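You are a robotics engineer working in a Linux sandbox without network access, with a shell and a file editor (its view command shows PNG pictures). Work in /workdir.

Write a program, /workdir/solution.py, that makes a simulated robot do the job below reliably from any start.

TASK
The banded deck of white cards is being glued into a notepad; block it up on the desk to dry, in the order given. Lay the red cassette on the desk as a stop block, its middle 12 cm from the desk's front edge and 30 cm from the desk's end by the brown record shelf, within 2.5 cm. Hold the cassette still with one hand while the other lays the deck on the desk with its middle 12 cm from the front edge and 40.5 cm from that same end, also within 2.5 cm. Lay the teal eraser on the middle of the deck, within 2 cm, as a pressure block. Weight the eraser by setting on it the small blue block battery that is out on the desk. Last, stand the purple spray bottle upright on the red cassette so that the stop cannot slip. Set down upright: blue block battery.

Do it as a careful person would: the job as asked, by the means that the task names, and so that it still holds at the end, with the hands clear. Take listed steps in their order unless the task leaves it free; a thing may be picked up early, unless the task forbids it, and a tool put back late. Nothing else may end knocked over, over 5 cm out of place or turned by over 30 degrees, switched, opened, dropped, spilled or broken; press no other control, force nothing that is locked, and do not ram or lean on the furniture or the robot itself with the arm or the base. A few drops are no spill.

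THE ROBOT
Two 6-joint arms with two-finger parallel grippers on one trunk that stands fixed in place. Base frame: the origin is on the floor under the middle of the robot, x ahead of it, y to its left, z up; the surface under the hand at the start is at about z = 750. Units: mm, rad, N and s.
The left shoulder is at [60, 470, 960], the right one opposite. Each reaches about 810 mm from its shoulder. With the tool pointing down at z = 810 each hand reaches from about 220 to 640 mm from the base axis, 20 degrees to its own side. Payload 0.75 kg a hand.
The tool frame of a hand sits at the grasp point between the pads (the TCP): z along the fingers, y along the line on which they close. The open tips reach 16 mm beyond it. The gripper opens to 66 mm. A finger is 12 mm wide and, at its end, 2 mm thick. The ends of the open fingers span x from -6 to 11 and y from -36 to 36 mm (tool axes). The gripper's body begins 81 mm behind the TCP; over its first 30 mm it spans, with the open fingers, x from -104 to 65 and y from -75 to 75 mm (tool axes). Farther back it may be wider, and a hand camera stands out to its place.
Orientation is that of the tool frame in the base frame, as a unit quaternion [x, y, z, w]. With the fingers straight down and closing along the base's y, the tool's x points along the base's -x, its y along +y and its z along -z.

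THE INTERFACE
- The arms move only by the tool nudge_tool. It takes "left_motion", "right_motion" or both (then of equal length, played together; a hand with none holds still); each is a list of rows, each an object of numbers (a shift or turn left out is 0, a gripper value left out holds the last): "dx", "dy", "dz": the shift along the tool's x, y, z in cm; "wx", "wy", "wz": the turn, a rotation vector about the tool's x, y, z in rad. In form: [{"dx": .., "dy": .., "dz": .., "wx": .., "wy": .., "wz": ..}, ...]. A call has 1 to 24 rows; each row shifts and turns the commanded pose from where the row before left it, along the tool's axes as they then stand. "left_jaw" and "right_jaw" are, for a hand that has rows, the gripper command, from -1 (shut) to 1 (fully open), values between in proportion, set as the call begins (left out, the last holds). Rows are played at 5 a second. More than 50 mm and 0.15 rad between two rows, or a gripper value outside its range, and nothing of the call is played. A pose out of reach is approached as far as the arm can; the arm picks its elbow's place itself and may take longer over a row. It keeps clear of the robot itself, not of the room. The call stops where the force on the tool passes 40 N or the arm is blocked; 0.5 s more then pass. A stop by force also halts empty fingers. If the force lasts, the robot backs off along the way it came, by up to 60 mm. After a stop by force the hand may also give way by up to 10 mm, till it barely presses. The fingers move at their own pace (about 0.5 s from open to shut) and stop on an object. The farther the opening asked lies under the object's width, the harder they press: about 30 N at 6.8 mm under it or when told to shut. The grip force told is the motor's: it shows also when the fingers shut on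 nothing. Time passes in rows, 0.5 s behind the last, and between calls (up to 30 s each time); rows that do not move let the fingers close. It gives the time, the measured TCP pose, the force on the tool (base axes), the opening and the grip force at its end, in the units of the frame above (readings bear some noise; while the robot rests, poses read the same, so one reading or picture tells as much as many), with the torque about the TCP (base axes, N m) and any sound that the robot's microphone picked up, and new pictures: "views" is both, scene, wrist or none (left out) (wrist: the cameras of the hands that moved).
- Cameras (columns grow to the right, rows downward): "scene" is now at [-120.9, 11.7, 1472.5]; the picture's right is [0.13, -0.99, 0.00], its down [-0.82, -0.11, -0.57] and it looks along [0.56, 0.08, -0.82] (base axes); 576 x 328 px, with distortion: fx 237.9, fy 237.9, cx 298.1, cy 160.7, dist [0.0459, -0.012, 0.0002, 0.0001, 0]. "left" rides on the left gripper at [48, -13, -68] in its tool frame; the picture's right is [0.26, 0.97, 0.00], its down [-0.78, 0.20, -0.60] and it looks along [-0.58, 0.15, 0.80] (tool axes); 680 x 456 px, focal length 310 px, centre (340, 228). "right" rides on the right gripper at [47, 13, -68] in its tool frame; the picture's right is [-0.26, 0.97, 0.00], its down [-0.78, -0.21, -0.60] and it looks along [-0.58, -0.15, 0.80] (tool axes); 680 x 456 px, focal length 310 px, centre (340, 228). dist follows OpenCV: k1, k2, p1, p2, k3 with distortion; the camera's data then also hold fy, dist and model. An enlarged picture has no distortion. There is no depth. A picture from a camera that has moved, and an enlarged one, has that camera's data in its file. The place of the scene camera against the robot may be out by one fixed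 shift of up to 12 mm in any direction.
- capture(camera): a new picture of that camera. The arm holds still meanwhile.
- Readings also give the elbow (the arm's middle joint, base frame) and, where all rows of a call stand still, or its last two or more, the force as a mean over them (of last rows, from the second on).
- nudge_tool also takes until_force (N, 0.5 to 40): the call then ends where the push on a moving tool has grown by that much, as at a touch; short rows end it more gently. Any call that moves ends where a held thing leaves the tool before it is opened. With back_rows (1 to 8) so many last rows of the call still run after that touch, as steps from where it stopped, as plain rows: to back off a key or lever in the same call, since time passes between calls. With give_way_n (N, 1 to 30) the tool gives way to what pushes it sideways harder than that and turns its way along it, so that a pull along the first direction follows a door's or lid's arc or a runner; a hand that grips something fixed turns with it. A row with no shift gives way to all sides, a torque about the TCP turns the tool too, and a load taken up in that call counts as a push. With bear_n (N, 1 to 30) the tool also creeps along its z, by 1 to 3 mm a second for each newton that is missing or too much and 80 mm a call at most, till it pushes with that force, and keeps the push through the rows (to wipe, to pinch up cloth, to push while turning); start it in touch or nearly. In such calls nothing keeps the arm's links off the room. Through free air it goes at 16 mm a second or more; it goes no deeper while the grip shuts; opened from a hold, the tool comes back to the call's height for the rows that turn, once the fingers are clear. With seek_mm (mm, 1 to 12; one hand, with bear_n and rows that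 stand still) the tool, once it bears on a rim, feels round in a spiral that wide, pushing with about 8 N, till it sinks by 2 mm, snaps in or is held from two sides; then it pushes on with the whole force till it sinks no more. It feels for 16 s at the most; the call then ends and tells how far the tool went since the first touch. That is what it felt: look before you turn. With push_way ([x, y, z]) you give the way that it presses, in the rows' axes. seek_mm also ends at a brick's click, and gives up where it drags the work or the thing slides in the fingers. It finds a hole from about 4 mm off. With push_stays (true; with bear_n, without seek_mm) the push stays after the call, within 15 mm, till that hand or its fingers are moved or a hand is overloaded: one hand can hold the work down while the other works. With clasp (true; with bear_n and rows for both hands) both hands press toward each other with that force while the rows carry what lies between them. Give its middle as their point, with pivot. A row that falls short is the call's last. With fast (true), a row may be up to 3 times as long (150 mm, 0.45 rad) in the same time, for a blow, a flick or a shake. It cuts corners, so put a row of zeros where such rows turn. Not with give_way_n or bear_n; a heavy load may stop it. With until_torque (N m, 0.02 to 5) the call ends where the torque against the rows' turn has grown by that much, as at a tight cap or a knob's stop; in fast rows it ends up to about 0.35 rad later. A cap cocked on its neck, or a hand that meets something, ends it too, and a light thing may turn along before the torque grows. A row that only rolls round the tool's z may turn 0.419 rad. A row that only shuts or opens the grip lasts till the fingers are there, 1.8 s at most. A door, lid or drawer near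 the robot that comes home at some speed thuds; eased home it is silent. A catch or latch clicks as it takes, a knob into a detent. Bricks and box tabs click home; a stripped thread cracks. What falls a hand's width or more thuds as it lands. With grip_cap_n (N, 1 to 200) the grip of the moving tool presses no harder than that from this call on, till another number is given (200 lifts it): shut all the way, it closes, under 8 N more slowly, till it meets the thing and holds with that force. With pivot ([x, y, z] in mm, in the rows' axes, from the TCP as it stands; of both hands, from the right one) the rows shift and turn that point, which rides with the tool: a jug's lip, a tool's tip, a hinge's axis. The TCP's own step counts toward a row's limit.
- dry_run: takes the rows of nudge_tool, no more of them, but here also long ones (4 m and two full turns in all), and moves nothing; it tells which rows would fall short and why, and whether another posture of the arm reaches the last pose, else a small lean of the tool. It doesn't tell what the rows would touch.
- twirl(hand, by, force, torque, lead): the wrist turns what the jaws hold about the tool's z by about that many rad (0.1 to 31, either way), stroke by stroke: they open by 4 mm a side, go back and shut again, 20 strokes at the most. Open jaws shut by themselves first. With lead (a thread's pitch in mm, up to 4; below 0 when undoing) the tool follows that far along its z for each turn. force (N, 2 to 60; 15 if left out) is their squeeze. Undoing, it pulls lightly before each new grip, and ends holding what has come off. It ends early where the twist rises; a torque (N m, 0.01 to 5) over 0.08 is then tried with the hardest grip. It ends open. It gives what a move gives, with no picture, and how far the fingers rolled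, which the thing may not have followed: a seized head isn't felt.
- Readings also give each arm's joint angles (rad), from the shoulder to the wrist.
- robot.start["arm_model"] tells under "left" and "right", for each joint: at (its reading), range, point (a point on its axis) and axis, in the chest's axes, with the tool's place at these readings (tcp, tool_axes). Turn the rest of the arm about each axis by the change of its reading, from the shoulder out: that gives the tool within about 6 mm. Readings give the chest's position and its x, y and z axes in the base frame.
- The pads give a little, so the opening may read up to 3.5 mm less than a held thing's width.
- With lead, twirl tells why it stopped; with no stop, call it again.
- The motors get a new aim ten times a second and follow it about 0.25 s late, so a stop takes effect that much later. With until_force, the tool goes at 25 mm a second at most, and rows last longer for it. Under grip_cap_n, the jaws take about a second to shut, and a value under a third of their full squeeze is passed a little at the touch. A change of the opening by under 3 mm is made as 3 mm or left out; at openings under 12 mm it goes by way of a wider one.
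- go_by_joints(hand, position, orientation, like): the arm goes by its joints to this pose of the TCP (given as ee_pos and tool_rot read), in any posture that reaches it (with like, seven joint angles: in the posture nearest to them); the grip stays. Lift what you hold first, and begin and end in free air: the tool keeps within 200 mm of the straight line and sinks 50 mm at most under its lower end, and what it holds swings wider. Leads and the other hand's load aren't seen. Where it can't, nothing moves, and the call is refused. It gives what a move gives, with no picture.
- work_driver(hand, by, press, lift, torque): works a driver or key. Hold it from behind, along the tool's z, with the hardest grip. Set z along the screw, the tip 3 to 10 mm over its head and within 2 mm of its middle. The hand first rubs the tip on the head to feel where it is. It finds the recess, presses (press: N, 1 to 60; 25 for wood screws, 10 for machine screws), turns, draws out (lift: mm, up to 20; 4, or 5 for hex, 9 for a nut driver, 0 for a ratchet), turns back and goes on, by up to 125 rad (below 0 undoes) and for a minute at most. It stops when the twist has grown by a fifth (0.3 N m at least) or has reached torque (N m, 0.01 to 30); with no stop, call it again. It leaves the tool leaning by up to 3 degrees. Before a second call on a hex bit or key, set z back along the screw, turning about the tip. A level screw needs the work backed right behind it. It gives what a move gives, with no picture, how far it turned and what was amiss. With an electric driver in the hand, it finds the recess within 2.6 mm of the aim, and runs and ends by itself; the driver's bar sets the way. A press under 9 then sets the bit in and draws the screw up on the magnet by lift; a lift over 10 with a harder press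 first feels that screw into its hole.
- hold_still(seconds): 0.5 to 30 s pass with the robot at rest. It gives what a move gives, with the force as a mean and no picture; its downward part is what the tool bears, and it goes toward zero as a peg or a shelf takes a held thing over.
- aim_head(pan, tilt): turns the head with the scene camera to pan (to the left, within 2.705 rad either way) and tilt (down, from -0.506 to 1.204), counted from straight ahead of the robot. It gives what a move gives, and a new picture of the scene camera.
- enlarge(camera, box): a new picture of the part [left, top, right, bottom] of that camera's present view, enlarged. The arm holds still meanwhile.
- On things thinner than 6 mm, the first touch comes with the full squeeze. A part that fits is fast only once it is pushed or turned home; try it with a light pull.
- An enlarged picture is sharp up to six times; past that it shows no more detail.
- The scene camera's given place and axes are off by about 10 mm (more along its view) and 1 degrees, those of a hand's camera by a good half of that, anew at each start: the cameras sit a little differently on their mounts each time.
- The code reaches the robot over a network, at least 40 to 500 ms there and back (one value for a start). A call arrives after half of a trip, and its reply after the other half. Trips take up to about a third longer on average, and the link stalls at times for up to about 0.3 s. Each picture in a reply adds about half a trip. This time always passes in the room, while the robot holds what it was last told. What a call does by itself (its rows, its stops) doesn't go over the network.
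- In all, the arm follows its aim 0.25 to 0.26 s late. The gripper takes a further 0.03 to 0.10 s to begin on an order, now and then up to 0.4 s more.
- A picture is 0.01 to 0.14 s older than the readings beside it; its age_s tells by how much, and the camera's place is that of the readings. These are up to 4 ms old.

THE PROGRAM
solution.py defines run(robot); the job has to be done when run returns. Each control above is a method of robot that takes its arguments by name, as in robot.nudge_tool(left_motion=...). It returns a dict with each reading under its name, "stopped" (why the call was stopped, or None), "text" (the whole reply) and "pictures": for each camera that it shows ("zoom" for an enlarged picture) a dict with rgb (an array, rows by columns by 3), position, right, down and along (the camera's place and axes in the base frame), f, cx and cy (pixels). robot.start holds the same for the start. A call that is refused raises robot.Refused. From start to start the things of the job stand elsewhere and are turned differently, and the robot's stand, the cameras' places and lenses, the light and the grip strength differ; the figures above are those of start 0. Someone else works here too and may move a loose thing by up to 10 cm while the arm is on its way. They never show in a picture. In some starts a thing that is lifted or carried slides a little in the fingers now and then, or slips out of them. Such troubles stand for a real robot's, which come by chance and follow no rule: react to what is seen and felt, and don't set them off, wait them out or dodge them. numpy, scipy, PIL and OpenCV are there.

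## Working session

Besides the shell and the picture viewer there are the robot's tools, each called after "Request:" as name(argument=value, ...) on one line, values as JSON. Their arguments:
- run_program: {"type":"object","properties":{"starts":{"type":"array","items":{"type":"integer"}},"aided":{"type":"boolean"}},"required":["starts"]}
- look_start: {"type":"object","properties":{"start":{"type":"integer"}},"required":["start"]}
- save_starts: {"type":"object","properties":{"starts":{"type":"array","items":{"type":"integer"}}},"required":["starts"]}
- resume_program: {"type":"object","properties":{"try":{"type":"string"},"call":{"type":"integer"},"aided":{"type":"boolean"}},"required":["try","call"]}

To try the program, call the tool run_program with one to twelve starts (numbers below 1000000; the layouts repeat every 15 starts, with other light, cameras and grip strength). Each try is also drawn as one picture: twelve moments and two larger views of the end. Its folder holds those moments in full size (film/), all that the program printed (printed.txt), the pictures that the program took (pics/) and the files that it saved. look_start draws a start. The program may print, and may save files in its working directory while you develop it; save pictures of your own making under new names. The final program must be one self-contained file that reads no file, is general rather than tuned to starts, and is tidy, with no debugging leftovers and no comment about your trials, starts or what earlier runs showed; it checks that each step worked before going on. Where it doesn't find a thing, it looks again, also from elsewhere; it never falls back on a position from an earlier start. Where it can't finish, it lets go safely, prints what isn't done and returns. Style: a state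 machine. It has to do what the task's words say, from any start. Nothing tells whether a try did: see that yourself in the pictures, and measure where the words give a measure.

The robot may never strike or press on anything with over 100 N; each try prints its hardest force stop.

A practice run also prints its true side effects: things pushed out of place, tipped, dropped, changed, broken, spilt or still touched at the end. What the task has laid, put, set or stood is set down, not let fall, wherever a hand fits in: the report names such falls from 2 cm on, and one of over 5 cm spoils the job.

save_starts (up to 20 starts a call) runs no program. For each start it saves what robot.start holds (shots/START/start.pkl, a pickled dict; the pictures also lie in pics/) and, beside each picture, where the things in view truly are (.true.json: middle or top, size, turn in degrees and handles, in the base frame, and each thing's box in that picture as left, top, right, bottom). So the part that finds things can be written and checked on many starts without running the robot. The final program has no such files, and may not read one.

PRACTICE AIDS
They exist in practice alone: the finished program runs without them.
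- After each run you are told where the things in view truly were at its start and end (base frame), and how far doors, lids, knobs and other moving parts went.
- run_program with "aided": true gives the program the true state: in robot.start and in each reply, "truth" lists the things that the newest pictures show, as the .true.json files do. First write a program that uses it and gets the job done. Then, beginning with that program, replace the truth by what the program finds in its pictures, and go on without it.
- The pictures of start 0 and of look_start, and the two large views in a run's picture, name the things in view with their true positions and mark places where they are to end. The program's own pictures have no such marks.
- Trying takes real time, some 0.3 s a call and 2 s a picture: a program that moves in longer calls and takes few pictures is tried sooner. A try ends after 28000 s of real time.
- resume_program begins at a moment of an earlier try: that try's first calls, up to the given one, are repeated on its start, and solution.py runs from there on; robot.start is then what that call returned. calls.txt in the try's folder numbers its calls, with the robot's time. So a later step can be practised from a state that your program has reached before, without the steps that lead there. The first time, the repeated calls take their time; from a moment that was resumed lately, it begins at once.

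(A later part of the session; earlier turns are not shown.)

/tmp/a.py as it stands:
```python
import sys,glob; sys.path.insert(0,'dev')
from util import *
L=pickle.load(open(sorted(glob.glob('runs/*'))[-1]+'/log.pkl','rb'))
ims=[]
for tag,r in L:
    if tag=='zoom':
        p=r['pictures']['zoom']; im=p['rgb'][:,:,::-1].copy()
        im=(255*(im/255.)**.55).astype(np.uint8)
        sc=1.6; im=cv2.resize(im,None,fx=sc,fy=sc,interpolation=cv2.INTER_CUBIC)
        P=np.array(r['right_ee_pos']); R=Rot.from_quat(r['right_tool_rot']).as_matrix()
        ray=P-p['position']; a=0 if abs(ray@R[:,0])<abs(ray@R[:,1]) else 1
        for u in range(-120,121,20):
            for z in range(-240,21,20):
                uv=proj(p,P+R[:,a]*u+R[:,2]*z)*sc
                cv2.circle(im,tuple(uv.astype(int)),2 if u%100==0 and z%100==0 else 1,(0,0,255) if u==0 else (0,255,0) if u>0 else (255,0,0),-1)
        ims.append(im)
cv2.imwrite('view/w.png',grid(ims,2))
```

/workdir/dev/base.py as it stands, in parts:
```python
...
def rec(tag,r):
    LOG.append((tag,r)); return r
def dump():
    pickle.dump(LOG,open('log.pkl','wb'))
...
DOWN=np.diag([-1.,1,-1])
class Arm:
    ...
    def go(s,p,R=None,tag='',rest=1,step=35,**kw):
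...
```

View /workdir/view/w.png

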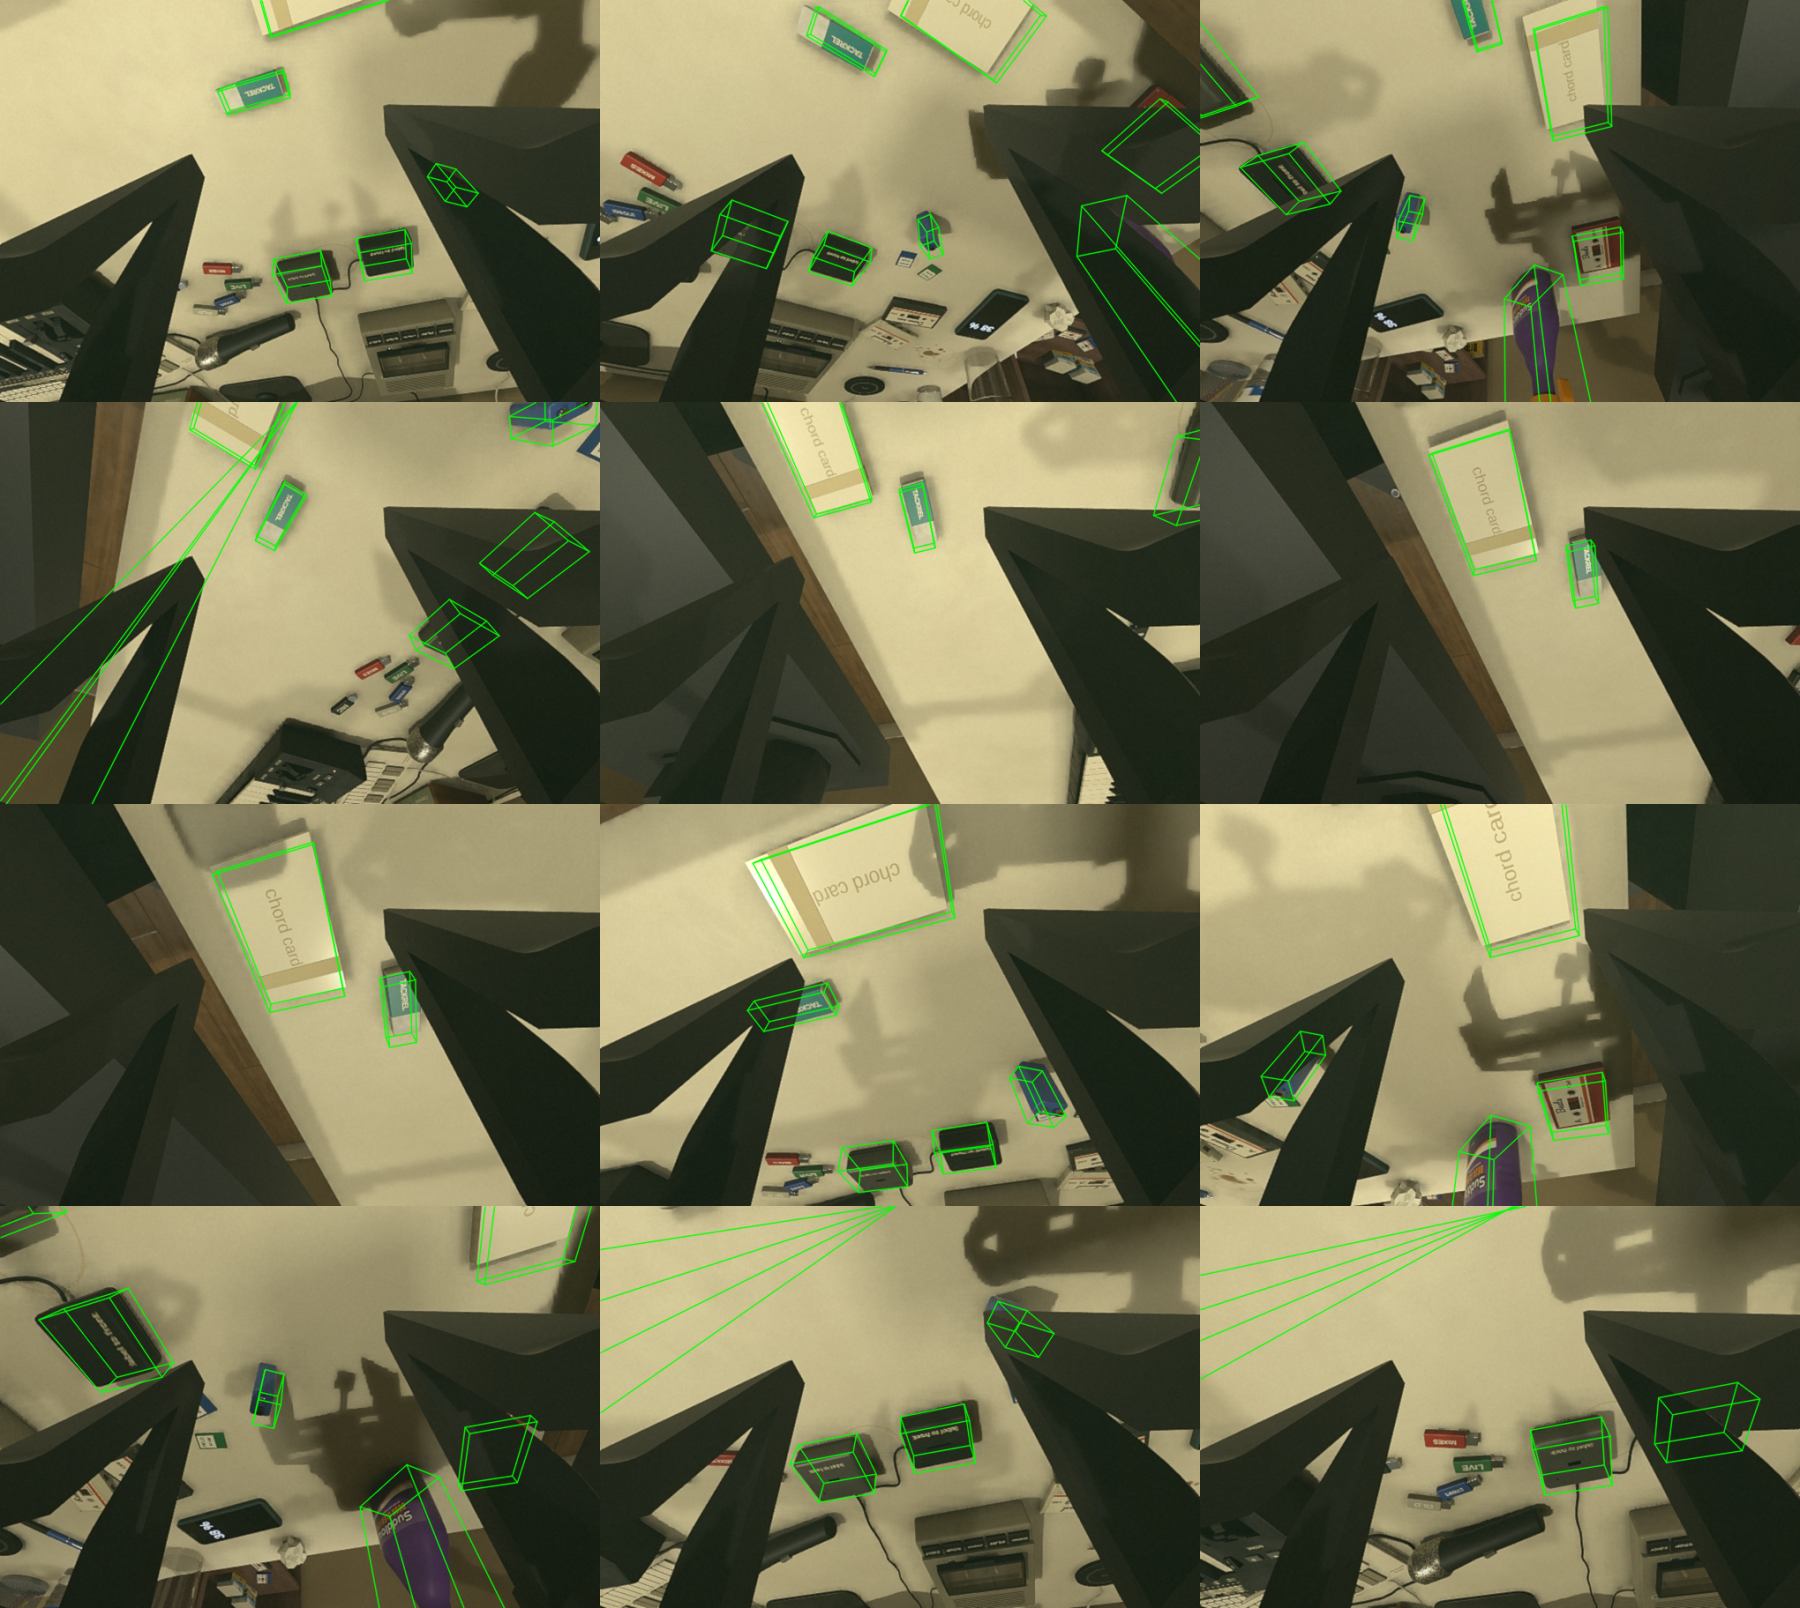

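```bash
cd /workdir; sed -i "s/    if tag=='zoom':/    if tag=='g': g=r\n    if tag=='zoom':/; s/r\['right_ee_pos'\]/g['right_ee_pos']/; s/r\['right_tool_rot'\]/g['right_tool_rot']/" /tmp/a.py; rm view/w.png; python3 /tmp/a.py
```

```text
(no output)
```

View /workdir/view/w.png

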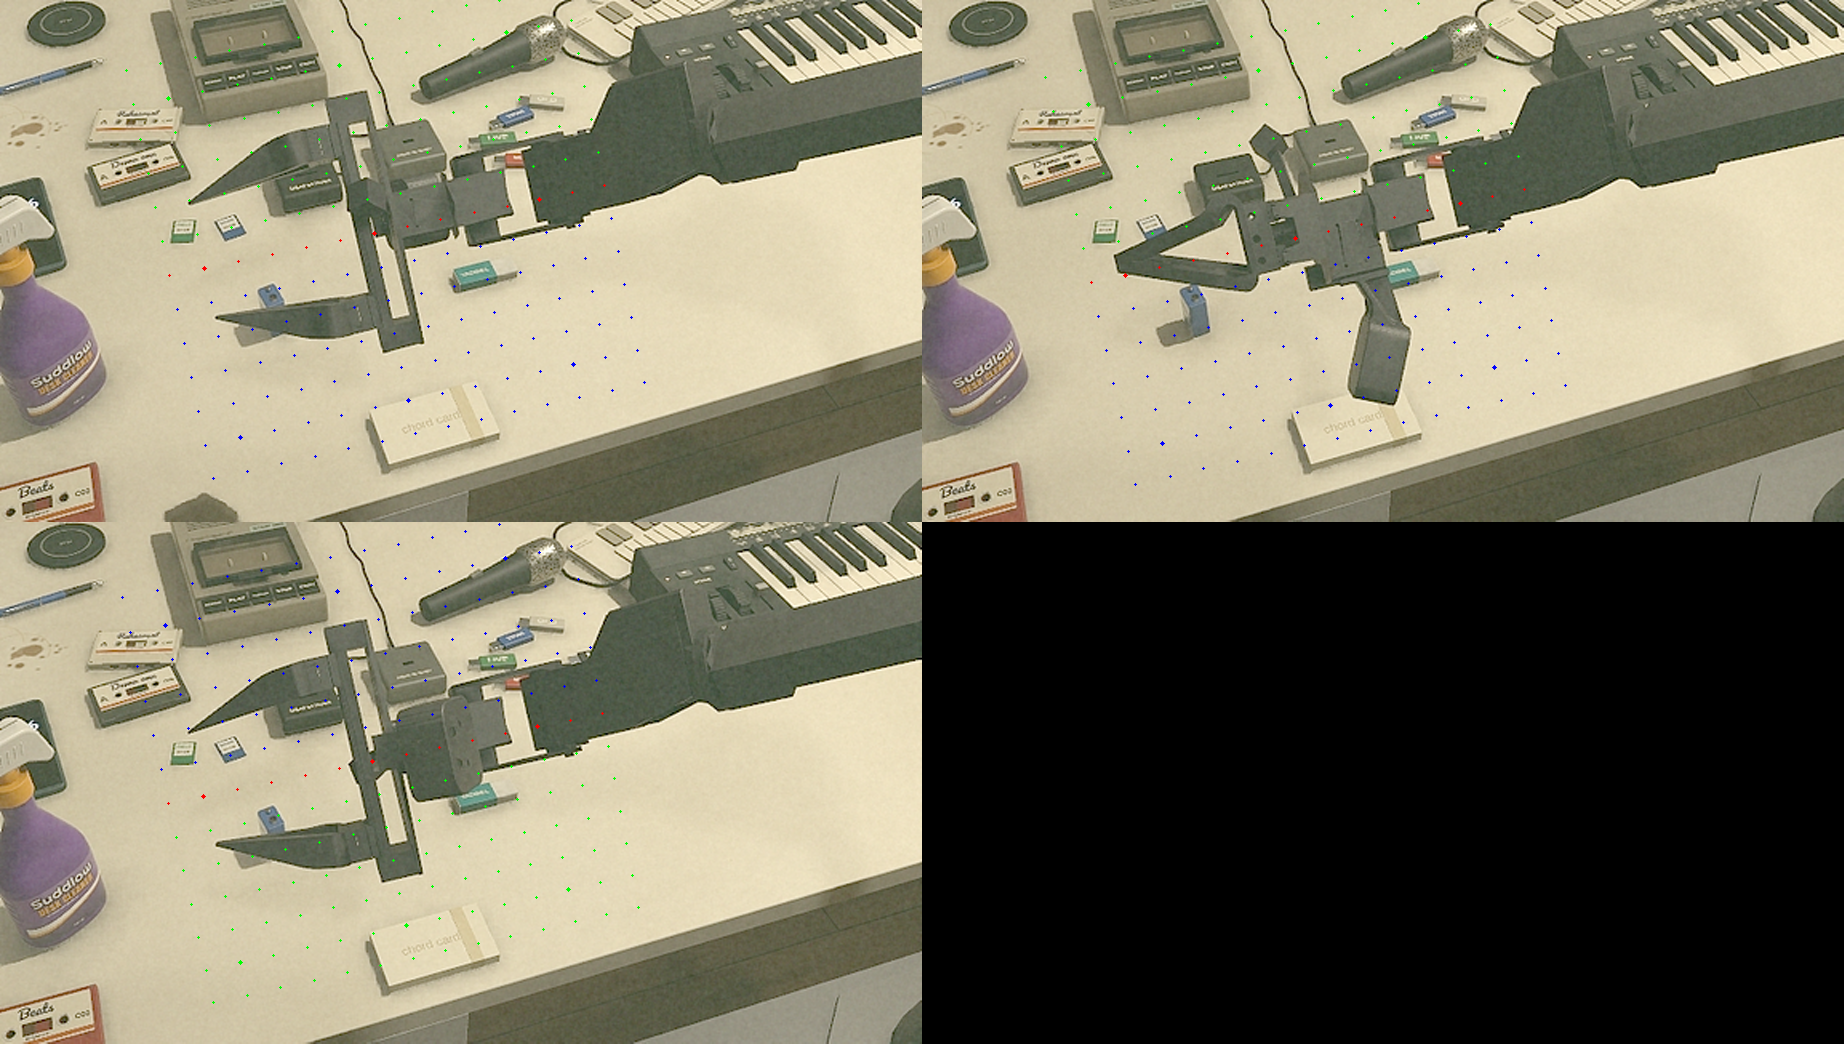

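```bash
cd /workdir; cat > dev/kin.py <<'E'
import numpy as np
from scipy.spatial.transform import Rotation as Rot
def rz(a):
    a=np.asarray(a,float); c,s,o=np.cos(a),np.sin(a),np.zeros_like(a)
    return np.stack([c,-s,o,s,c,o,o,o,o+1],-1).reshape(a.shape+(3,3))
def ry(a):
    a=np.asarray(a,float); c,s,o=np.cos(a),np.sin(a),np.zeros_like(a)
    return np.stack([c,o,s,o,o+1,o,-s,o,c],-1).reshape(a.shape+(3,3))
def rx(a):
    a=np.asarray(a,float); c,s,o=np.cos(a),np.sin(a),np.zeros_like(a)
    return np.stack([o+1,o,o,o,c,-s,o,s,c],-1).reshape(a.shape+(3,3))
UP=np.array([60.,0,300]); FORE=300.; HAND=199.7
def fk(sg,q):
    q=np.asarray(q,float); S=np.array([60,470*sg,960.])
    A=rz(-sg*q[...,0]); e=S+A@ry(q[...,1])@UP
    B=A@ry(q[...,1]+q[...,2]); w=e+FORE*B[...,2]
    R=B@rz(-sg*q[...,3])@ry(q[...,4])@rz(-sg*q[...,5])
    return w+HAND*R[...,2],R,e,w
def ik(sg,p,R):
    S=np.array([60,470*sg,960.]); w=p-HAND*R[...,2]-S
    az=np.arctan2(w[...,1],w[...,0]); r=np.hypot(w[...,0],w[...,1]); d=np.linalg.norm(w,axis=-1); U=np.linalg.norm(UP); off=np.arctan2(60,300)
    with np.errstate(invalid='ignore'):
        bend=np.arccos((d*d-U*U-FORE**2)/(2*U*FORE))
    q2=np.arctan2(r,w[...,2])-np.arctan2(FORE*np.sin(bend),U+FORE*np.cos(bend))-off
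    q3=bend+off
    M=np.swapaxes(rz(az)@ry(q2+q3),-1,-2)@R
    return np.stack([-sg*az,q2,q3,-sg*np.arctan2(M[...,1,2],M[...,0,2]),np.arccos(np.clip(M[...,2,2],-1,1)),-sg*np.arctan2(M[...,2,1],-M[...,2,0])],-1)
E
cat > /tmp/a.py <<'E'
import sys,glob; sys.path.insert(0,'dev')
from util import *; from kin import *
np.set_printoptions(suppress=True,linewidth=200)
for run in ('002_start0','003_start2'):
  L=pickle.load(open(f'runs/{run}/log.pkl','rb'))
  last={s:np.delete(L[0][1][s+'_joint angles'],2) for s in('left','right')}
  for tag,r in L:
    if 'cmd' in r:
        s,p,R=r['cmd']; sg=1 if s=='left' else -1
        q=np.delete(r[s+'_joint angles'],2); qc=ik(sg,p,R)
        print(s[0],'fkerr',(fk(sg,q)[0]-r[s+'_ee_pos']).round(1),'dq',((q-last[s])*1000).round(0),'err',((q-qc)*1000).round(1)); last[s]=q
E
python3 /tmp/a.py
```

```text
l fkerr [ 0.2 -0.8  0.2] dq [-179.  -97.  106.    2.   -4. -179.] err [ 4.3 13.9  3.3  2.  -1.8  4.3]
l fkerr [ 0.4 -0.2  0.1] dq [-2. -2.  2.  0. -1.  0.] err [ 2.3 11.9  5.3  2.  -2.8  4.3]
l fkerr [ 0.7 -0.2  0.1] dq [-4.  0.  0.  1.  0. -6.] err [-1.7 11.9  5.3  3.  -2.8 -1.7]
l fkerr [0.3 0.  0.1] dq [ 0. -2.  2.  0.  0.  0.] err [-1.7  9.9  7.3  3.  -2.8 -1.7]
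l fkerr [ 0.5 -0.1  0.5] dq [ 0. -2.  3.  0. -6.  0.] err [-1.7  7.9 10.3  3.  -8.8 -1.7]
l fkerr [ 0.4 -0.4  0.5] dq [ 0.  0.  0.  2. -1.  0.] err [-1.7  7.9 10.3  5.  -9.8 -1.7]
r fkerr [0.5 0.2 0.5] dq [-342. -409.  335.    9.   66. -338.] err [ 0.1  9.5 -6.1  9.   3.   2.1]
r fkerr [-0.2  0.1 -0.4] dq [ 311.  349.   56.   -4. -415.  305.] err [  3.1 -16.7  17.2   5.   -4.1  -0.9]
r fkerr [0.3 0.2 0.1] dq [  -4.    9.  -18.   -3.    9. -785.] err [-0.9 -7.7 -0.8  2.   4.9 -0.5]
r fkerr [ 0.1  0.3 -0. ] dq [   2.    0.    0.   -4.   -4. -773.] err [ 1.1 -7.7 -0.8 -2.   0.9 11.9]
r fkerr [ 0.5  0.7 -0.1] dq [  -2.    2.   -2.    2.   -1. 2340.] err [-0.9 -5.7 -2.8  0.  -0.1 -4.3]
r fkerr [-0.2  0.8 -0.1] dq [  2.   0.   2.   2.   0. 784.] err [ 1.1 -5.7 -0.8  2.  -0.1 -5.7]
r fkerr [ 0.7  0.3 -0.2] dq [ 160.   85.   37.   -4. -130.  166.] err [ -3.4 -14.8   0.6  -2.   -0.4  -4.2]
r fkerr [0.3 0.5 0.2] dq [   4.   79.   56.    0. -136.    3.] err [  0.6 -13.4  -6.1  -2.    3.9  -1.2]
r fkerr [ 0.3  0.3 -0.2] dq [    0.     3.     5.    -3.    -3. -1562.] err [  0.6 -10.4  -1.1  -5.    0.9   7.6]
r fkerr [0.2 0.4 0.2] dq [    0.     0.     0.     0.     0. -1569.] err [  0.6 -10.4  -1.1  -5.    0.9   9.4]
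r fkerr [-0.2  0.4  0.2] dq [-244.  220. -557.    3.  340. -250.] err [  5.6 -24.3  29.4  -2.  -12.7   8.4]
r fkerr [-0.  -0.1 -0.4] dq [  -6.   20.  -31.    2.   18. 1557.] err [-0.4 -4.3 -1.6  0.   5.3 -5.4]
r fkerr [ 0.4  0.1 -0.6] dq [-244. -281.  515.    2. -212. -241.] err [  4.6  26.2 -11.4   2.    6.6   2.6]
r fkerr [0.5 0.6 0.3] dq [  11. -466.  254.    7.  192.    9.] err [ -9.9  12.6  -6.2   9.   -5.  -13.9]
l fkerr [ 0.2  0.1 -0.2] dq [-837. -684.  642.   10.   39. -834.] err [-11.1   8.5   7.2  10.   -6.3 -11.1]
r fkerr [ 0.2  0.  -0.2] dq [ -82.    2.  118.    0. -143.  -82.] err [ -1.4 -12.5  -8.2   0.   10.1  -3.4]
r fkerr [0.3 0.4 0.4] dq [  40.    7.  597. 2129. -777. -785.] err [ -6.1 -13.6  -8.1 -11.   -5.8   8.9]
r fkerr [ 0.2  0.5 -0.5] dq [   5.    7.    4.    6.    4. 1556.] err [-1.1 -6.6 -4.1 -5.  -1.8 -5.9]
r fkerr [ 0.1  0.6 -0.2] dq [   2.    0.    1.   10.   -2. 1507.] err [  0.9  -6.6  -3.1   5.   -3.8 -69.7]
```

```bash
cd /workdir; cat dev/kin.py dev/base.py > solution.py; cat >> solution.py <<'E'
LIM=np.array([[-3,3],[-1.7,1.2],[.3,3],[-2.9,2.9],[.3,2.1],[-2.95,2.95]])
def spheres(h=33):
    S=[]
    for s in(-1,1): S+=[(0,s*(h+2),10,6),(0,s*(h+4),-3,9),(0,s*(h+7),-20,14),(0,s*(h+10),-40,22),(0,s*(h+12),-62,26)]
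    S+=[(0,y,-93,20) for y in(-60,-30,0,30,60)]+[(52,0,-76,26),(-5,0,-120,32),(-50,0,-122,20),(-82,0,-122,30),(0,0,-165,33),(0,0,-200,38)]
    return np.array(S,float)
SP=spheres()
def ori(y,l): return rz(y)@ry(np.pi-l)
def body(sg,P):
    R=ori(P[:,3],P[:,4]); q=ik(sg,P[:,:3],R)
    ok=np.all((q>LIM[:,0])&(q<LIM[:,1]),1)
    _,_,e,w=fk(sg,np.nan_to_num(q))
    pts=P[:,None,:3]+np.einsum('nij,kj->nki',R,SP[:,:3])
    t=np.linspace(0,1,8)[None,:,None]
    return ok,q,np.concatenate([pts,e[:,None]*(1-t)+w[:,None]*t],1),np.r_[SP[:,3],[40]*8]
def boxd(p,c,h):
    d=np.abs(p-c)-h; return np.linalg.norm(np.maximum(d,0),axis=-1)+np.minimum(d.max(-1),0)
def free(sg,P,T):
    ok,q,pts,r=body(sg,P)
    d=boxd(pts,np.array(T['desk cleaner bottle']['centre']),[50,50,113])
    d=np.minimum(d,boxd(pts,np.array(T['block battery']['centre']),[15,15,24]))
    d=np.minimum(d,boxd(pts,np.array([0,0,400]),[180,900,435]))
    d=np.minimum(d,boxd(pts,np.array([1080,0,400]),[500,900,420]))
    d=np.minimum(d,pts[...,2]-762)
    return ok.all() and (d-r).min()>15 and (len(P)<2 or np.abs(np.diff(q,axis=0)).max()<.5)
def seg(a,b):
    n=int(max(np.linalg.norm(a[:3]-b[:3])/12,np.abs(a[3:]-b[3:]).max()/.06))+2
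    return np.linspace(a,b,n)
def run(robot):
    rec('start',robot.start)
    A={'left':Arm(robot,'left'),'right':Arm(robot,'right')}
    r=A['left'].go(A['left'].cp+[0,0,30],DOWN)
    park={'left':np.array([200,420,1100,0,0.]),'right':np.array([250,-450,1080,0,0.])}
    cur={}
    for s in A: A[s].go([A[s].cp[0],A[s].cp[1],1080],DOWN); A[s].go(park[s][:3],DOWN); cur[s]=park[s]
    r=rec('head',robot.aim_head(pan=0,tilt=0.93))
    T={t['name']:t for t in r['truth']}; T.update({t['name']:t for t in robot.start['truth']})
    rec('zoom',robot.enlarge(camera='scene',box=[200,90,400,204]))
    rng=np.random.default_rng(1)
    def move(s,P,**kw):
        sg=1 if s=='left' else -1
        for k in range(200):
            via=[] if k==0 else [(cur[s]+P)/2+rng.normal(size=5)*[60,60,60,.3,.1]+[0,0,100,0,0]]
            W=[cur[s]]+via+[P]
            if all(free(sg,seg(a,b),T) for a,b in zip(W,W[1:])): break
        else: return False
        rows=[]
        for a,b in zip(W,W[1:]):
            n=int(max(np.linalg.norm(a[:3]-b[:3])/35,np.linalg.norm(a[3:]-b[3:])/.13))+2
            for x in np.linspace(a,b,n)[1:]: rows+=A[s].rows(x[:3],ori(x[3],x[4]),step=50,turn=.149)
        while rows: robot.nudge_tool(**{s+'_motion':rows[:24]}); rows=rows[24:]
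        A[s].go(P[:3],None,rest=4,**kw); cur[s]=P
        return True
    for s,names in (('left',['cassette','cassette','desk cleaner bottle','cassette','block battery']),('right',['banded card deck','eraser','block battery','banded card deck'])):
        sg=1 if s=='left' else -1
        for k in range(20):
            t=T[names[k%len(names)]]; c=np.array(t['centre'])
            for _ in range(500):
                yaw=rng.uniform(-2.2,1.7)*sg; lean=rng.uniform(-.5,.5); R=ori(yaw,lean)
                dist=rng.uniform(40,220) if c[2]<800 else rng.uniform(130,260)
                P=np.r_[c-R@[48-(dist+68)*.4,0,dist],yaw,lean]
                if free(sg,P[None],T) and move(s,P,tag='v '+t['name'],views='wrist'): break
        move(s,park[s],tag='park')
    dump()
E
```

```text
(no output)
```

Request:
run_program(starts=[3,13,1,4], aided=true)

```text
start 3: the program ran to its end; ended at 213 s after 92 calls; force stops 0; side effects: none; picture: runs/004_start3/film.png
truly, at the start (base frame, mm): cassette middle [332.0, 147.0, 755.0], turned -90.0 degrees; desk front top [395.0, -700.0, 750.0], turned -90.0 degrees; banded card deck middle [304.0, -210.0, 755.0], turned -90.0 degrees; eraser middle [474.0, -163.0, 756.0], turned -90.0 degrees; block battery middle [478.0, 57.0, 774.0], turned 88.0 degrees; desk cleaner bottle middle [433.0, 228.0, 862.0], turned -49.0 degrees; desk cleaner bottle trigger middle [413.0, 251.0, 930.0], turned to -0.0 degrees (shut 0.0, open 20.0); card reader middle [635.0, -100.0, 763.0], turned -90.0 degrees; memory card middle [606.0, -9.0, 751.0], turned -80.0 degrees; usb dock middle [650.0, -220.0, 764.0], turned -90.0 degrees; usb stick middle [605.0, -334.0, 754.0], turned -20.0 degrees; reader cord middle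 [683.0, -167.0, 754.0]; memory card middle [616.0, 38.0, 751.0], turned -105.0 degrees; usb stick middle [647.0, -320.0, 754.0], turned -12.0 degrees; usb stick middle [678.0, -355.0, 754.0], turned 10.0 degrees; microphone receiver middle [619.0, -430.0, 754.0], turned -5.0 degrees
truly, at the end (base frame, mm): cassette middle [332.0, 147.0, 755.0], turned -90.0 degrees; desk front top [395.0, -700.0, 750.0], turned -90.0 degrees; banded card deck middle [304.0, -210.0, 755.0], turned -90.0 degrees; eraser middle [474.0, -163.0, 756.0], turned -90.0 degrees; block battery middle [478.0, 57.0, 774.0], turned 88.0 degrees; desk cleaner bottle middle [433.0, 228.0, 862.0], turned -49.0 degrees; desk cleaner bottle trigger middle [413.0, 251.0, 930.0], turned to -0.0 degrees (shut 0.0, open 20.0)
truly, parts that move: desk cleaner bottle trigger turns from 0 (shut) to 20 (open) degrees: -0 at the start, -0 to -0 on the way, -0 at the end; top drawer unit drawer slides from 0 (shut) to 455 (open) mm: 0 at the start, 0 to 0 on the way, 0 at the end; tape rewind key slides from 0 (shut) to 2 (open) mm: -0 at the start, -0 to -0 on the way, -0 at the end; tape eject key slides from 0 (shut) to 2 (open) mm: -0 at the start, -0 to -0 on the way, -0 at the end; tape play key slides from 0 (shut) to 2 (open) mm: -0 at the start, -0 to -0 on the way, -0 at the end
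5.0, -7.5, 3.0] gap 66.0 None
v block battery right t 131.3 cmd [445.3  46.7 830.6] err [0.8 1.1 3.8] [ 0.24 -0.24 -0.19] F [2.0, 4.0, 4.0] gap 66.0 None
v banded card deck right t 135.6 cmd [ 232.6 -214.2  915.8] err [ 1.3  1.4 -4.2] [-0.38 -0.27  0.25] F [6.4, 10.0, -3.3] gap 66.0 None
v banded card deck right t 140.8 cmd [ 318.2 -246.9  872.7] err [-1.1  1.1  3.3] [ 0.66 -0.45  0.29] F [-5.5, -3.2, -0.1] gap 66.0 None
v eraser right t 144.9 cmd [ 455.2 -185.5  807.4] err [-3.1 -0.4  4.4] [0.48 0.09 0.06] F [-7.4, -5.9, 4.0] gap 66.0 None
v block battery right t 148.6 cmd [455.5  34.8 835.3] err [-0.3 -1.1  4.4] [ 0.04 -0.42  0.29] F [-13.7, -18.9, -0.2] gap 66.0 None
v banded card deck right t 153.3 cmd [ 292.4 -191.3  891.5] err [-0.6 -1.5 -5.6] [-0.58  0.12 -0.44] F [6.5, 11.8, -3.6] gap 66.0 None
v banded card deck right t 159.3 cmd [ 175.  -195.8  934.2] err [ 0.1 -2.1  0. ] [ 0.16 -0.71  0.28] F [1.1, -4.8, -5.3] gap 66.0 None
v eraser right t 163.2 cmd [ 426.5 -198.   855.3] err [-2.5  0.5  2.1] [ 0.42 -0.22 -0.06] F [-9.4, -7.1, 2.6] gap 66.0 None
v block battery right t 167.3 cmd [340.9  59.2 937.3] err [0.5 1.1 1.8] [ 0.16 -0.13  0.13] F [-9.6, -25.3, -3.8] gap 66.0 None
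v banded card deck right t 171.4 cmd [ 317.4 -224.1  899.2] err [-1.4 -1.1 -3.7] [-0.33  0.47  0.19] F [11.5, 7.4, -1.7] gap 66.0 None
v banded card deck right t 175.4 cmd [ 225.8 -196.7  866.5] err [ 0.4 -0.7 -2. ] [-0.34 -0.22 -0.23] F [3.5, 10.5, -2.0] gap 66.0 None
v eraser right t 179.1 cmd [ 461.3 -160.6  809.6] err [-1.7  2.3  4.9] [ 0.5  -0.64  0.27] F [-11.0, -9.2, 1.2] gap 66.0 None
v block battery right t 183.6 cmd [458.8  19.3 837.8] err [ 0.4 -1.2  4.8] [ 0.14 -0.41 -0.17] F [-13.0, -14.7, 1.4] gap 66.0 None
v banded card deck right t 187.6 cmd [ 320.2 -198.1  899.9] err [ 0.8  0.6 -6.5] [-0.32  0.24  0.24] F [6.9, 8.4, -4.7] gap 66.0 None
v banded card deck right t 192.1 cmd [ 301.2 -208.   796.4] err [2.9 3.2 5.5] [ 0.67 -0.8  -0.18] F [1.3, 1.1, 5.8] gap 66.0 None
v eraser right t 196.1 cmd [ 474.9 -148.1  935.5] err [-3.  -0.6  4.2] [ 0.46 -0.7   0.41] F [-14.8, -9.0, -3.5] gap 66.0 None
v block battery right t 204.1 cmd [475.  -41.2 884.9] err [-2.6  0.   4.8] [ 0.17 -0.33  0.01] F [-14.6, -11.0, 0.4] gap 66.0 None
v banded card deck right t 208.0 cmd [ 298.6 -176.7  904.4] err [-1.3  0.3 -5.2] [-0.53  0.11  0.02] F [8.0, 11.7, -4.2] gap 66.0 None
park right t 213.1 cmd [ 250. -450. 1080.] err [-2.8 -0.6 -3.6] [0.8  0.46 0.23] F [2.3, 1.7, -7.0] gap 66.0 None

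start 13: the program ran to its end; ended at 198 s after 91 calls; force stops 0; side effects: none; picture: runs/004_start13/film.png
truly, at the start (base frame, mm): cassette middle [277.0, 150.0, 755.0], turned -90.0 degrees; desk front top [345.0, -700.0, 750.0], turned -90.0 degrees; banded card deck middle [258.0, -129.0, 755.0], turned -90.0 degrees; eraser middle [418.0, -121.0, 756.0], turned -90.0 degrees; block battery middle [395.0, 64.0, 774.0], turned 44.0 degrees; desk cleaner bottle middle [422.0, 246.0, 862.0], turned -175.0 degrees; memory card middle [556.0, -9.0, 751.0], turned -80.0 degrees; card reader middle [585.0, -100.0, 763.0], turned -90.0 degrees; memory card middle [566.0, 38.0, 751.0], turned -105.0 degrees; mobile phone middle [620.0, 200.0, 754.0], turned -84.0 degrees; usb dock middle [600.0, -220.0, 764.0], turned -90.0 degrees; reader cord middle [633.0, -167.0, 754.0]; usb stick middle [555.0, -334.0, 754.0], turned -20.0 degrees; usb stick middle [597.0, -320.0, 754.0], turned -12.0 degrees; cassette middle [670.0, 70.0, 755.0], turned -82.0 degrees
truly, at the end (base frame, mm): cassette middle [277.0, 150.0, 755.0], turned -90.0 degrees; desk front top [345.0, -700.0, 750.0], turned -90.0 degrees; banded card deck middle [258.0, -129.0, 755.0], turned -90.0 degrees; eraser middle [418.0, -121.0, 756.0], turned -90.0 degrees; block battery middle [395.0, 64.0, 774.0], turned 44.0 degrees; desk cleaner bottle middle [422.0, 246.0, 862.0], turned -175.0 degrees; desk cleaner bottle trigger middle [453.0, 248.0, 930.0], turned to -0.0 degrees (shut 0.0, open 20.0); pitch wheel middle [555.0, -565.0, 790.0], turned to -0.0 degrees (shut -40.0, open 40.0); volume slider middle [555.0, -627.0, 813.0], slid to 22.0 (shut 0.0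, open 44.0); modulation wheel middle [556.0, -595.0, 790.0], turned to -0.0 degrees (shut 0.0, open 80.0)
truly, parts that move: pitch wheel turns from -40 (shut) to 40 (open) degrees: -0 at the start, -0 to -0 on the way, -0 at the end; volume slider slides from 0 (shut) to 44 (open) mm: 22 at the start, 22 to 22 on the way, 22 at the end; modulation wheel turns from 0 (shut) to 80 (open) degrees: -0 at the start, -0 to -0 on the way, -0 at the end; desk cleaner bottle trigger turns from 0 (shut) to 20 (open) degrees: -0 at the start, -0 to -0 on the way, -0 at the end; tape rewind key slides from 0 (shut) to 2 (open) mm: -0 at the start, -0 to -0 on the way, -0 at the end; tape play key slides from 0 (shut) to 2 (open) mm: -0 at the start, -0 to -0 on the way, -0 at the end; tape forward key slides from 0 (shut) to 2 (open) mm: -0 at the start, -0 to -0 on the way, -0 at the end; tape stop key slides from 0 (shut) to 2 (open) mm: -0 at the start, -0 to -0 on the way, -0 at the end
 1.0, 0.0] gap 66.0 None
v block battery right t 119.0 cmd [383.  -59.9 940.4] err [ -1.   -1.2 -11.7] [-1.23  0.67  0.27] F [13.3, 14.3, -0.8] gap 66.0 None
v banded card deck right t 123.8 cmd [ 176.3 -132.   903.6] err [ 1.2 -0.6 -4.6] [-0.26 -0.37  0.17] F [3.8, 12.9, -4.6] gap 66.0 None
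v banded card deck right t 127.9 cmd [ 261.5 -134.3  836.9] err [1.3 2.9 7.7] [ 0.73 -0.82  0.13] F [1.3, 2.0, 6.1] gap 66.0 None
v eraser right t 131.4 cmd [382.7 -90.6 823.7] err [-0.7 -1.   4.7] [ 0.52 -0.18 -0.28] F [-8.3, -16.2, 1.0] gap 66.0 None
v block battery right t 135.9 cmd [298.3   8.8 901.3] err [ -2.2  -2.4 -13.5] [-1.32  0.26 -0.15] F [4.7, 12.8, -5.3] gap 66.0 None
v banded card deck right t 140.0 cmd [ 277.9 -132.1  821.6] err [2.  4.2 6.9] [ 0.98 -0.93 -0.06] F [0.2, 1.9, 3.1] gap 66.0 None
v banded card deck right t 143.8 cmd [181.2 -85.5 888.2] err [ 1.8 -0.9  5. ] [ 0.64 -0.42  0.03] F [-0.7, -12.5, -0.5] gap 66.0 None
v eraser right t 146.9 cmd [ 296.1 -113.5  940.9] err [-2.2 -2.  -9.7] [-1.52  0.36 -0.31] F [1.3, 2.9, -5.5] gap 66.0 None
v block battery right t 151.2 cmd [368.9  11.6 849.8] err [-2.3 -0.7  5.7] [ 0.26 -0.19 -0.17] F [-5.0, -7.7, 3.2] gap 66.0 None
v banded card deck right t 154.8 cmd [ 254.5 -137.3  885.5] err [-0.6  1.1 -6.3] [-0.59  0.27 -0.14] F [7.9, 13.1, -3.8] gap 66.0 None
v banded card deck right t 157.8 cmd [ 256.4 -139.5  962.4] err [-2.3 -1.3 -9.2] [-1.2   0.25 -0.32] F [1.1, 0.3, -7.1] gap 66.0 None
v eraser right t 164.6 cmd [ 420.1 -135.8  877.5] err [-0.2  2.6  5.8] [ 0.7  -0.41  0.37] F [4.0, 2.5, 4.1] gap 66.0 None
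v block battery right t 170.3 cmd [317.4  15.1 910.6] err [  0.9  -2.5 -13.9] [-1.32  0.48 -0.42] F [7.7, 17.5, -1.5] gap 66.0 None
v banded card deck right t 174.0 cmd [ 192.7 -174.5  886.7] err [ 0.1 -1.  -3.5] [-0.51 -0.61 -0.28] F [5.6, 12.2, -2.0] gap 66.0 None
v banded card deck right t 177.6 cmd [ 246.2 -191.1  865.3] err [-0.9  0.8  3.9] [ 0.41 -0.72  0.29] F [-7.5, -7.1, 0.1] gap 66.0 None
v eraser right t 184.1 cmd [ 412.8 -104.8  821.3] err [-1.1  1.7  4.1] [ 0.53 -0.1   0.61] F [-12.8, -13.5, 1.1] gap 66.0 None
v block battery right t 189.5 cmd [388.2  59.7 824.8] err [ 1.3 -2.8  3.2] [ 0.28 -0.25 -0.44] F [-15.3, -26.5, -0.2] gap 66.0 None
v banded card deck right t 193.5 cmd [ 244.1 -131.5  884.8] err [-2.3 -0.2 -5.2] [-0.87  0.22  0.55] F [7.7, 13.3, -2.6] gap 66.0 None
park right t 198.0 cmd [ 250. -450. 1080.] err [-3.6 -0.1 -5.2] [ 1.03  0.8  -0.23] F [1.4, 2.5, -7.1] gap 66.0 None

start 1: the program ran to its end; ended at 211 s after 91 calls; force stops 0; side effects: none; picture: runs/004_start1/film.png
truly, at the start (base frame, mm): cassette middle [404.0, 250.0, 755.0], turned -90.0 degrees; desk front top [445.0, -650.0, 750.0], turned -90.0 degrees; banded card deck middle [423.0, -129.0, 755.0], turned -90.0 degrees; eraser middle [540.0, -113.0, 756.0], turned -90.0 degrees; block battery middle [555.0, 55.0, 774.0], turned -166.0 degrees; desk cleaner bottle middle [568.0, 208.0, 862.0], turned 117.0 degrees; desk cleaner bottle trigger middle [582.0, 181.0, 930.0], turned to -0.0 degrees (shut 0.0, open 20.0); card reader middle [685.0, -50.0, 763.0], turned -90.0 degrees; memory card middle [656.0, 41.0, 751.0], turned -80.0 degrees; usb dock middle [700.0, -170.0, 764.0], turned -90.0 degrees; usb stick middle [655.0, -284.0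, 754.0], turned -20.0 degrees; crumpled paper ball middle [651.0, 341.0, 770.0], turned -90.0 degrees; memory card middle [666.0, 88.0, 751.0], turned -105.0 degrees
truly, at the end (base frame, mm): cassette middle [404.0, 250.0, 755.0], turned -90.0 degrees; desk front top [445.0, -650.0, 750.0], turned -90.0 degrees; banded card deck middle [423.0, -129.0, 755.0], turned -90.0 degrees; eraser middle [540.0, -113.0, 756.0], turned -90.0 degrees; block battery middle [555.0, 55.0, 774.0], turned -166.0 degrees; desk cleaner bottle middle [568.0, 208.0, 862.0], turned 117.0 degrees
truly, parts that move: desk cleaner bottle trigger turns from 0 (shut) to 20 (open) degrees: -0 at the start, -0 to -0 on the way, -0 at the end; tape rewind key slides from 0 (shut) to 2 (open) mm: -0 at the start, -0 to -0 on the way, -0 at the end; top drawer unit drawer slides from 0 (shut) to 455 (open) mm: 0 at the start, 0 to 0 on the way, 0 at the end; tape play key slides from 0 (shut) to 2 (open) mm: -0 at the start, -0 to -0 on the way, -0 at the end; tape forward key slides from 0 (shut) to 2 (open) mm: -0 at the start, -0 to -0 on the way, -0 at the end; tape eject key slides from 0 (shut) to 2 (open) mm: -0 at the start, -0 to -0 on the way, -0 at the end
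 block battery right t 132.4 cmd [524.8 -10.6 860.6] err [ 1.7 -1.7  5.5] [ 0.12 -0.05 -0.3 ] F [-4.3, -5.1, 3.8] gap 65.9 None
v banded card deck right t 137.2 cmd [ 430.2 -127.1  950.4] err [  0.1   0.5 -15.1] [-0.78  1.46  0.17] F [10.2, 8.7, -4.2] gap 65.9 None
v banded card deck right t 141.4 cmd [ 406.8 -148.9  830.8] err [-1.3 -0.9 -8.2] [-0.73  0.85  0.12] F [10.7, 11.3, -4.6] gap 65.9 None
v eraser right t 145.8 cmd [ 551.3 -148.6  857.9] err [-0.5  1.7  3.6] [ 0.37 -0.02 -0.27] F [-27.9, -15.7, -2.5] gap 65.9 None
v block battery right t 150.0 cmd [522.5  -1.8 859. ] err [  0.1  -2.1 -14.4] [-0.68  1.23  0.06] F [21.8, 19.1, -0.6] gap 65.9 None
v banded card deck right t 154.0 cmd [ 414.1 -145.3  816.3] err [-1.7 -0.2 -8.9] [-0.54  1.05  0.29] F [13.4, 11.2, -4.5] gap 65.9 None
v banded card deck right t 158.1 cmd [ 409.2 -133.5  896.4] err [-0.6 -0.4  3.4] [ 0.21 -0.19  0.6 ] F [-16.4, -14.1, -3.1] gap 65.9 None
v eraser right t 161.9 cmd [ 498.  -106.5  869. ] err [-1.2 -1.4  3.1] [0.08 0.55 0.01] F [-17.5, -16.7, -0.9] gap 65.9 None
v block battery right t 166.5 cmd [480.6 -43.7 917.9] err [ -0.8  -0.4 -15.9] [-1.04  1.52 -0.14] F [14.8, 15.4, -0.6] gap 65.9 None
v banded card deck right t 170.2 cmd [ 384.7 -160.7  838.2] err [-0.4 -0.8 -7.1] [-0.33  1.05  0.21] F [10.2, 10.7, -4.7] gap 65.9 None
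v banded card deck right t 174.2 cmd [ 425.4 -126.3  977.2] err [ 1.7 -1.5  3. ] [ 0.68 -0.03 -0.02] F [-21.9, -20.5, -8.2] gap 65.9 None
v eraser right t 179.9 cmd [ 533.5 -104.2  844. ] err [0.5 2.5 2.9] [0.64 0.09 0.39] F [-9.3, -6.4, 1.2] gap 65.9 None
v block battery right t 184.8 cmd [435.8  34.2 917.7] err [ 2.3 -2.7  3.5] [ 0.34  0.12 -0.55] F [-15.8, -28.6, -3.8] gap 65.9 None
v banded card deck right t 188.8 cmd [ 433.  -129.   853.5] err [ 0.7  0.4 -7.4] [-0.28  0.44 -0.13] F [13.9, 12.9, -2.0] gap 65.9 None
v banded card deck right t 192.8 cmd [ 404.9 -112.7  936.6] err [  1.5  -1.8 -11. ] [-0.61  1.08  0.02] F [17.3, 15.0, 0.9] gap 65.9 None
v eraser right t 197.6 cmd [ 495.4 -128.5  828.7] err [0.5 2.4 6.2] [ 0.92 -0.33 -0.05] F [2.5, 4.9, 4.1] gap 65.9 None
v block battery right t 202.0 cmd [517.3 -88.1 925.2] err [-1.1 -0.3  2.9] [ 0.24 -0.02 -0.14] F [-18.1, -12.2, -2.4] gap 65.9 None
v banded card deck right t 205.9 cmd [ 422.6 -130.1  971.9] err [ 0.9 -1.4  3. ] [ 0.45  0.05 -0.11] F [-20.0, -21.5, -7.5] gap 65.9 None
park right t 210.8 cmd [ 250. -450. 1080.] err [ 3.1 -1.2 -0.8] [ 0.92 -0.23 -0.23] F [9.7, 3.1, 5.6] gap 65.9 None

start 4: the program ran to its end; ended at 226 s after 93 calls; force stops 0; side effects: none; picture: runs/004_start4/film.png
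truly, at the start (base frame, mm): cassette middle [325.0, 247.0, 755.0], turned -90.0 degrees; desk front top [395.0, -650.0, 750.0], turned -90.0 degrees; banded card deck middle [342.0, -97.0, 755.0], turned -90.0 degrees; eraser middle [493.0, -217.0, 756.0], turned -90.0 degrees; block battery middle [466.0, 40.0, 774.0], turned -124.0 degrees; desk cleaner bottle middle [440.0, 278.0, 862.0], turned 17.0 degrees; desk cleaner bottle trigger middle [410.0, 269.0, 930.0], turned to -0.0 degrees (shut 0.0, open 20.0); crumpled paper ball middle [601.0, 341.0, 770.0], turned -90.0 degrees; mobile phone middle [670.0, 250.0, 754.0], turned -84.0 degrees; card reader middle [635.0, -50.0, 763.0], turned -90.0 degrees; memory card middle [606.0, 41.0, 751.0], turned -80.0 degrees; usb dock middle [650.0, -170.0, 764.0], turned -90.0 degrees; usb stick middle [605.0, -284.0, 754.0], turned -20.0 degrees; memory card middle [616.0, 88.0, 751.0], turned -105.0 degrees; reader cord middle [683.0, -117.0, 754.0]; usb stick middle [647.0, -270.0, 754.0], turned -12.0 degrees
truly, at the end (base frame, mm): cassette middle [325.0, 247.0, 755.0], turned -90.0 degrees; desk front top [395.0, -650.0, 750.0], turned -90.0 degrees; banded card deck middle [367.0, -192.0, 755.0], turned -93.0 degrees; eraser middle [493.0, -217.0, 756.0], turned -90.0 degrees; block battery middle [466.0, 40.0, 774.0], turned -124.0 degrees; desk cleaner bottle middle [440.0, 278.0, 862.0], turned 17.0 degrees; desk cleaner bottle trigger middle [410.0, 269.0, 930.0], turned to -0.0 degrees (shut 0.0, open 20.0)
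truly, parts that move: desk cleaner bottle trigger turns from 0 (shut) to 20 (open) degrees: -0 at the start, -0 to -0 on the way, -0 at the end; tape rewind key slides from 0 (shut) to 2 (open) mm: -0 at the start, -0 to -0 on the way, -0 at the end; top drawer unit drawer slides from 0 (shut) to 455 (open) mm: 0 at the start, 0 to 0 on the way, 0 at the end; pitch wheel turns from -40 (shut) to 40 (open) degrees: -0 at the start, -0 to -0 on the way, -0 at the end; modulation wheel turns from 0 (shut) to 80 (open) degrees: -0 at the start, -0 to -0 on the way, -0 at the end; tape forward key slides from 0 (shut) to 2 (open) mm: -0 at the start, -0 to -0 on the way, -0 at the end; tape play key slides from 0 (shut) to 2 (open) mm: -0 at the start, -0 to -0 on the way, -0 at the end; microphone switch turns from -10 (shut) to 10 (open) degrees: -10 at the start, -10 to -10 on the way, -10 at the end
None
v block battery right t 132.5 cmd [460.  -20.2 908.2] err [1.5 0.2 3.5] [ 0.37 -0.35  0.21] F [-21.0, -22.1, -5.1] gap 66.1 None
v banded card deck right t 136.3 cmd [ 342.4 -132.3  813.2] err [-1.8 -0.7 -6.9] [-0.74  0.68  0.03] F [11.0, 9.2, -7.3] gap 66.1 None
v banded card deck right t 141.4 cmd [356.7 -93.9 929.9] err [-1.3  0.5  4. ] [ 0.39 -0.43  0.28] F [-14.9, -16.0, -4.0] gap 66.1 None
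v eraser right t 145.6 cmd [ 501.1 -200.2  800.5] err [-1.7  2.3  3.6] [ 0.55  0.31 -0.32] F [-19.8, -14.1, 3.8] gap 66.1 None
v block battery right t 149.9 cmd [329.6 -24.4 935.8] err [ -0.   -1.8 -12.1] [-1.34  0.45 -0.16] F [7.9, 17.6, -2.3] gap 66.1 None
v banded card deck right t 154.7 cmd [287.7 -27.7 934.7] err [-0.5  0.8  4.1] [ 0.09 -0.4   0.44] F [-8.2, -18.1, -3.4] gap 66.1 None
v banded card deck right t 158.7 cmd [ 344.7 -121.7  811.1] err [-1.9  2.5 -1.8] [-0.18  0.54  0.36] F [8.5, 7.6, -2.8] gap 66.1 None
v eraser right t 165.4 cmd [ 495.2 -211.5  849.1] err [-2.4  2.4 -5. ] [ 0.05  1.04 -0.32] F [4.2, 5.0, 0.0] gap 66.1 None
v block battery right t 169.5 cmd [485.2 -35.9 916.5] err [1.  0.4 2.7] [ 0.21 -0.13 -0.08] F [-18.5, -16.6, -2.8] gap 66.1 None
v banded card deck right t 175.5 cmd [ 371.  -101.8  871.5] err [ -2.5  -0.5 -13.4] [-0.84  1.36  0.5 ] F [18.6, 16.6, -3.7] gap 66.1 None
v banded card deck right t 178.6 cmd [ 355.6 -103.9  865.8] err [ -0.9   0.3 -10.5] [-0.72  0.98 -0.  ] F [14.7, 12.3, -3.6] gap 66.1 None
v eraser right t 185.2 cmd [ 481.4 -198.1  832.5] err [ -4.1   1.6 -13.1] [-0.62  1.42 -0.16] F [8.1, 7.7, -6.9] gap 66.1 None
v block battery right t 189.2 cmd [505.1 -59.9 895. ] err [-0.4  1.6  3. ] [-0.03 -0.17  0.17] F [-12.6, -6.2, 0.6] gap 66.1 None
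v banded card deck right t 197.9 cmd [340.2 -74.5 936.4] err [  0.7  -0.4 -10.8] [-1.19  0.76 -0.01] F [12.8, 16.1, -0.6] gap 66.1 None
v banded card deck right t 206.5 cmd [336.5 -82.9 844.9] err [ -0.4  -1.5 -10.8] [-1.46  0.7  -0.53] F [11.0, 18.9, -3.3] gap 66.1 None
v eraser right t 212.1 cmd [ 454.5 -219.1  883.8] err [ -2.7   1.7 -10.1] [-0.48  1.56  0.23] F [14.1, 10.4, -2.8] gap 66.1 None
v block battery right t 216.3 cmd [396.9  -1.9 982.5] err [-0.4 -1.2 -0.1] [-0.48  0.4  -0.22] F [-3.7, -5.2, 0.1] gap 66.1 None
v banded card deck right t 220.5 cmd [ 327.5 -103.4  802.5] err [-0.3 -2.6 -7.9] [-1.01  0.66 -0.07] F [8.4, 11.6, -6.5] gap 66.1 None
park right t 225.7 cmd [ 250. -450. 1080.] err [-0.3 -0.2 -4.5] [ 0.69  0.57 -0.11] F [1.3, 1.2, -7.6] gap 66.1 None
```

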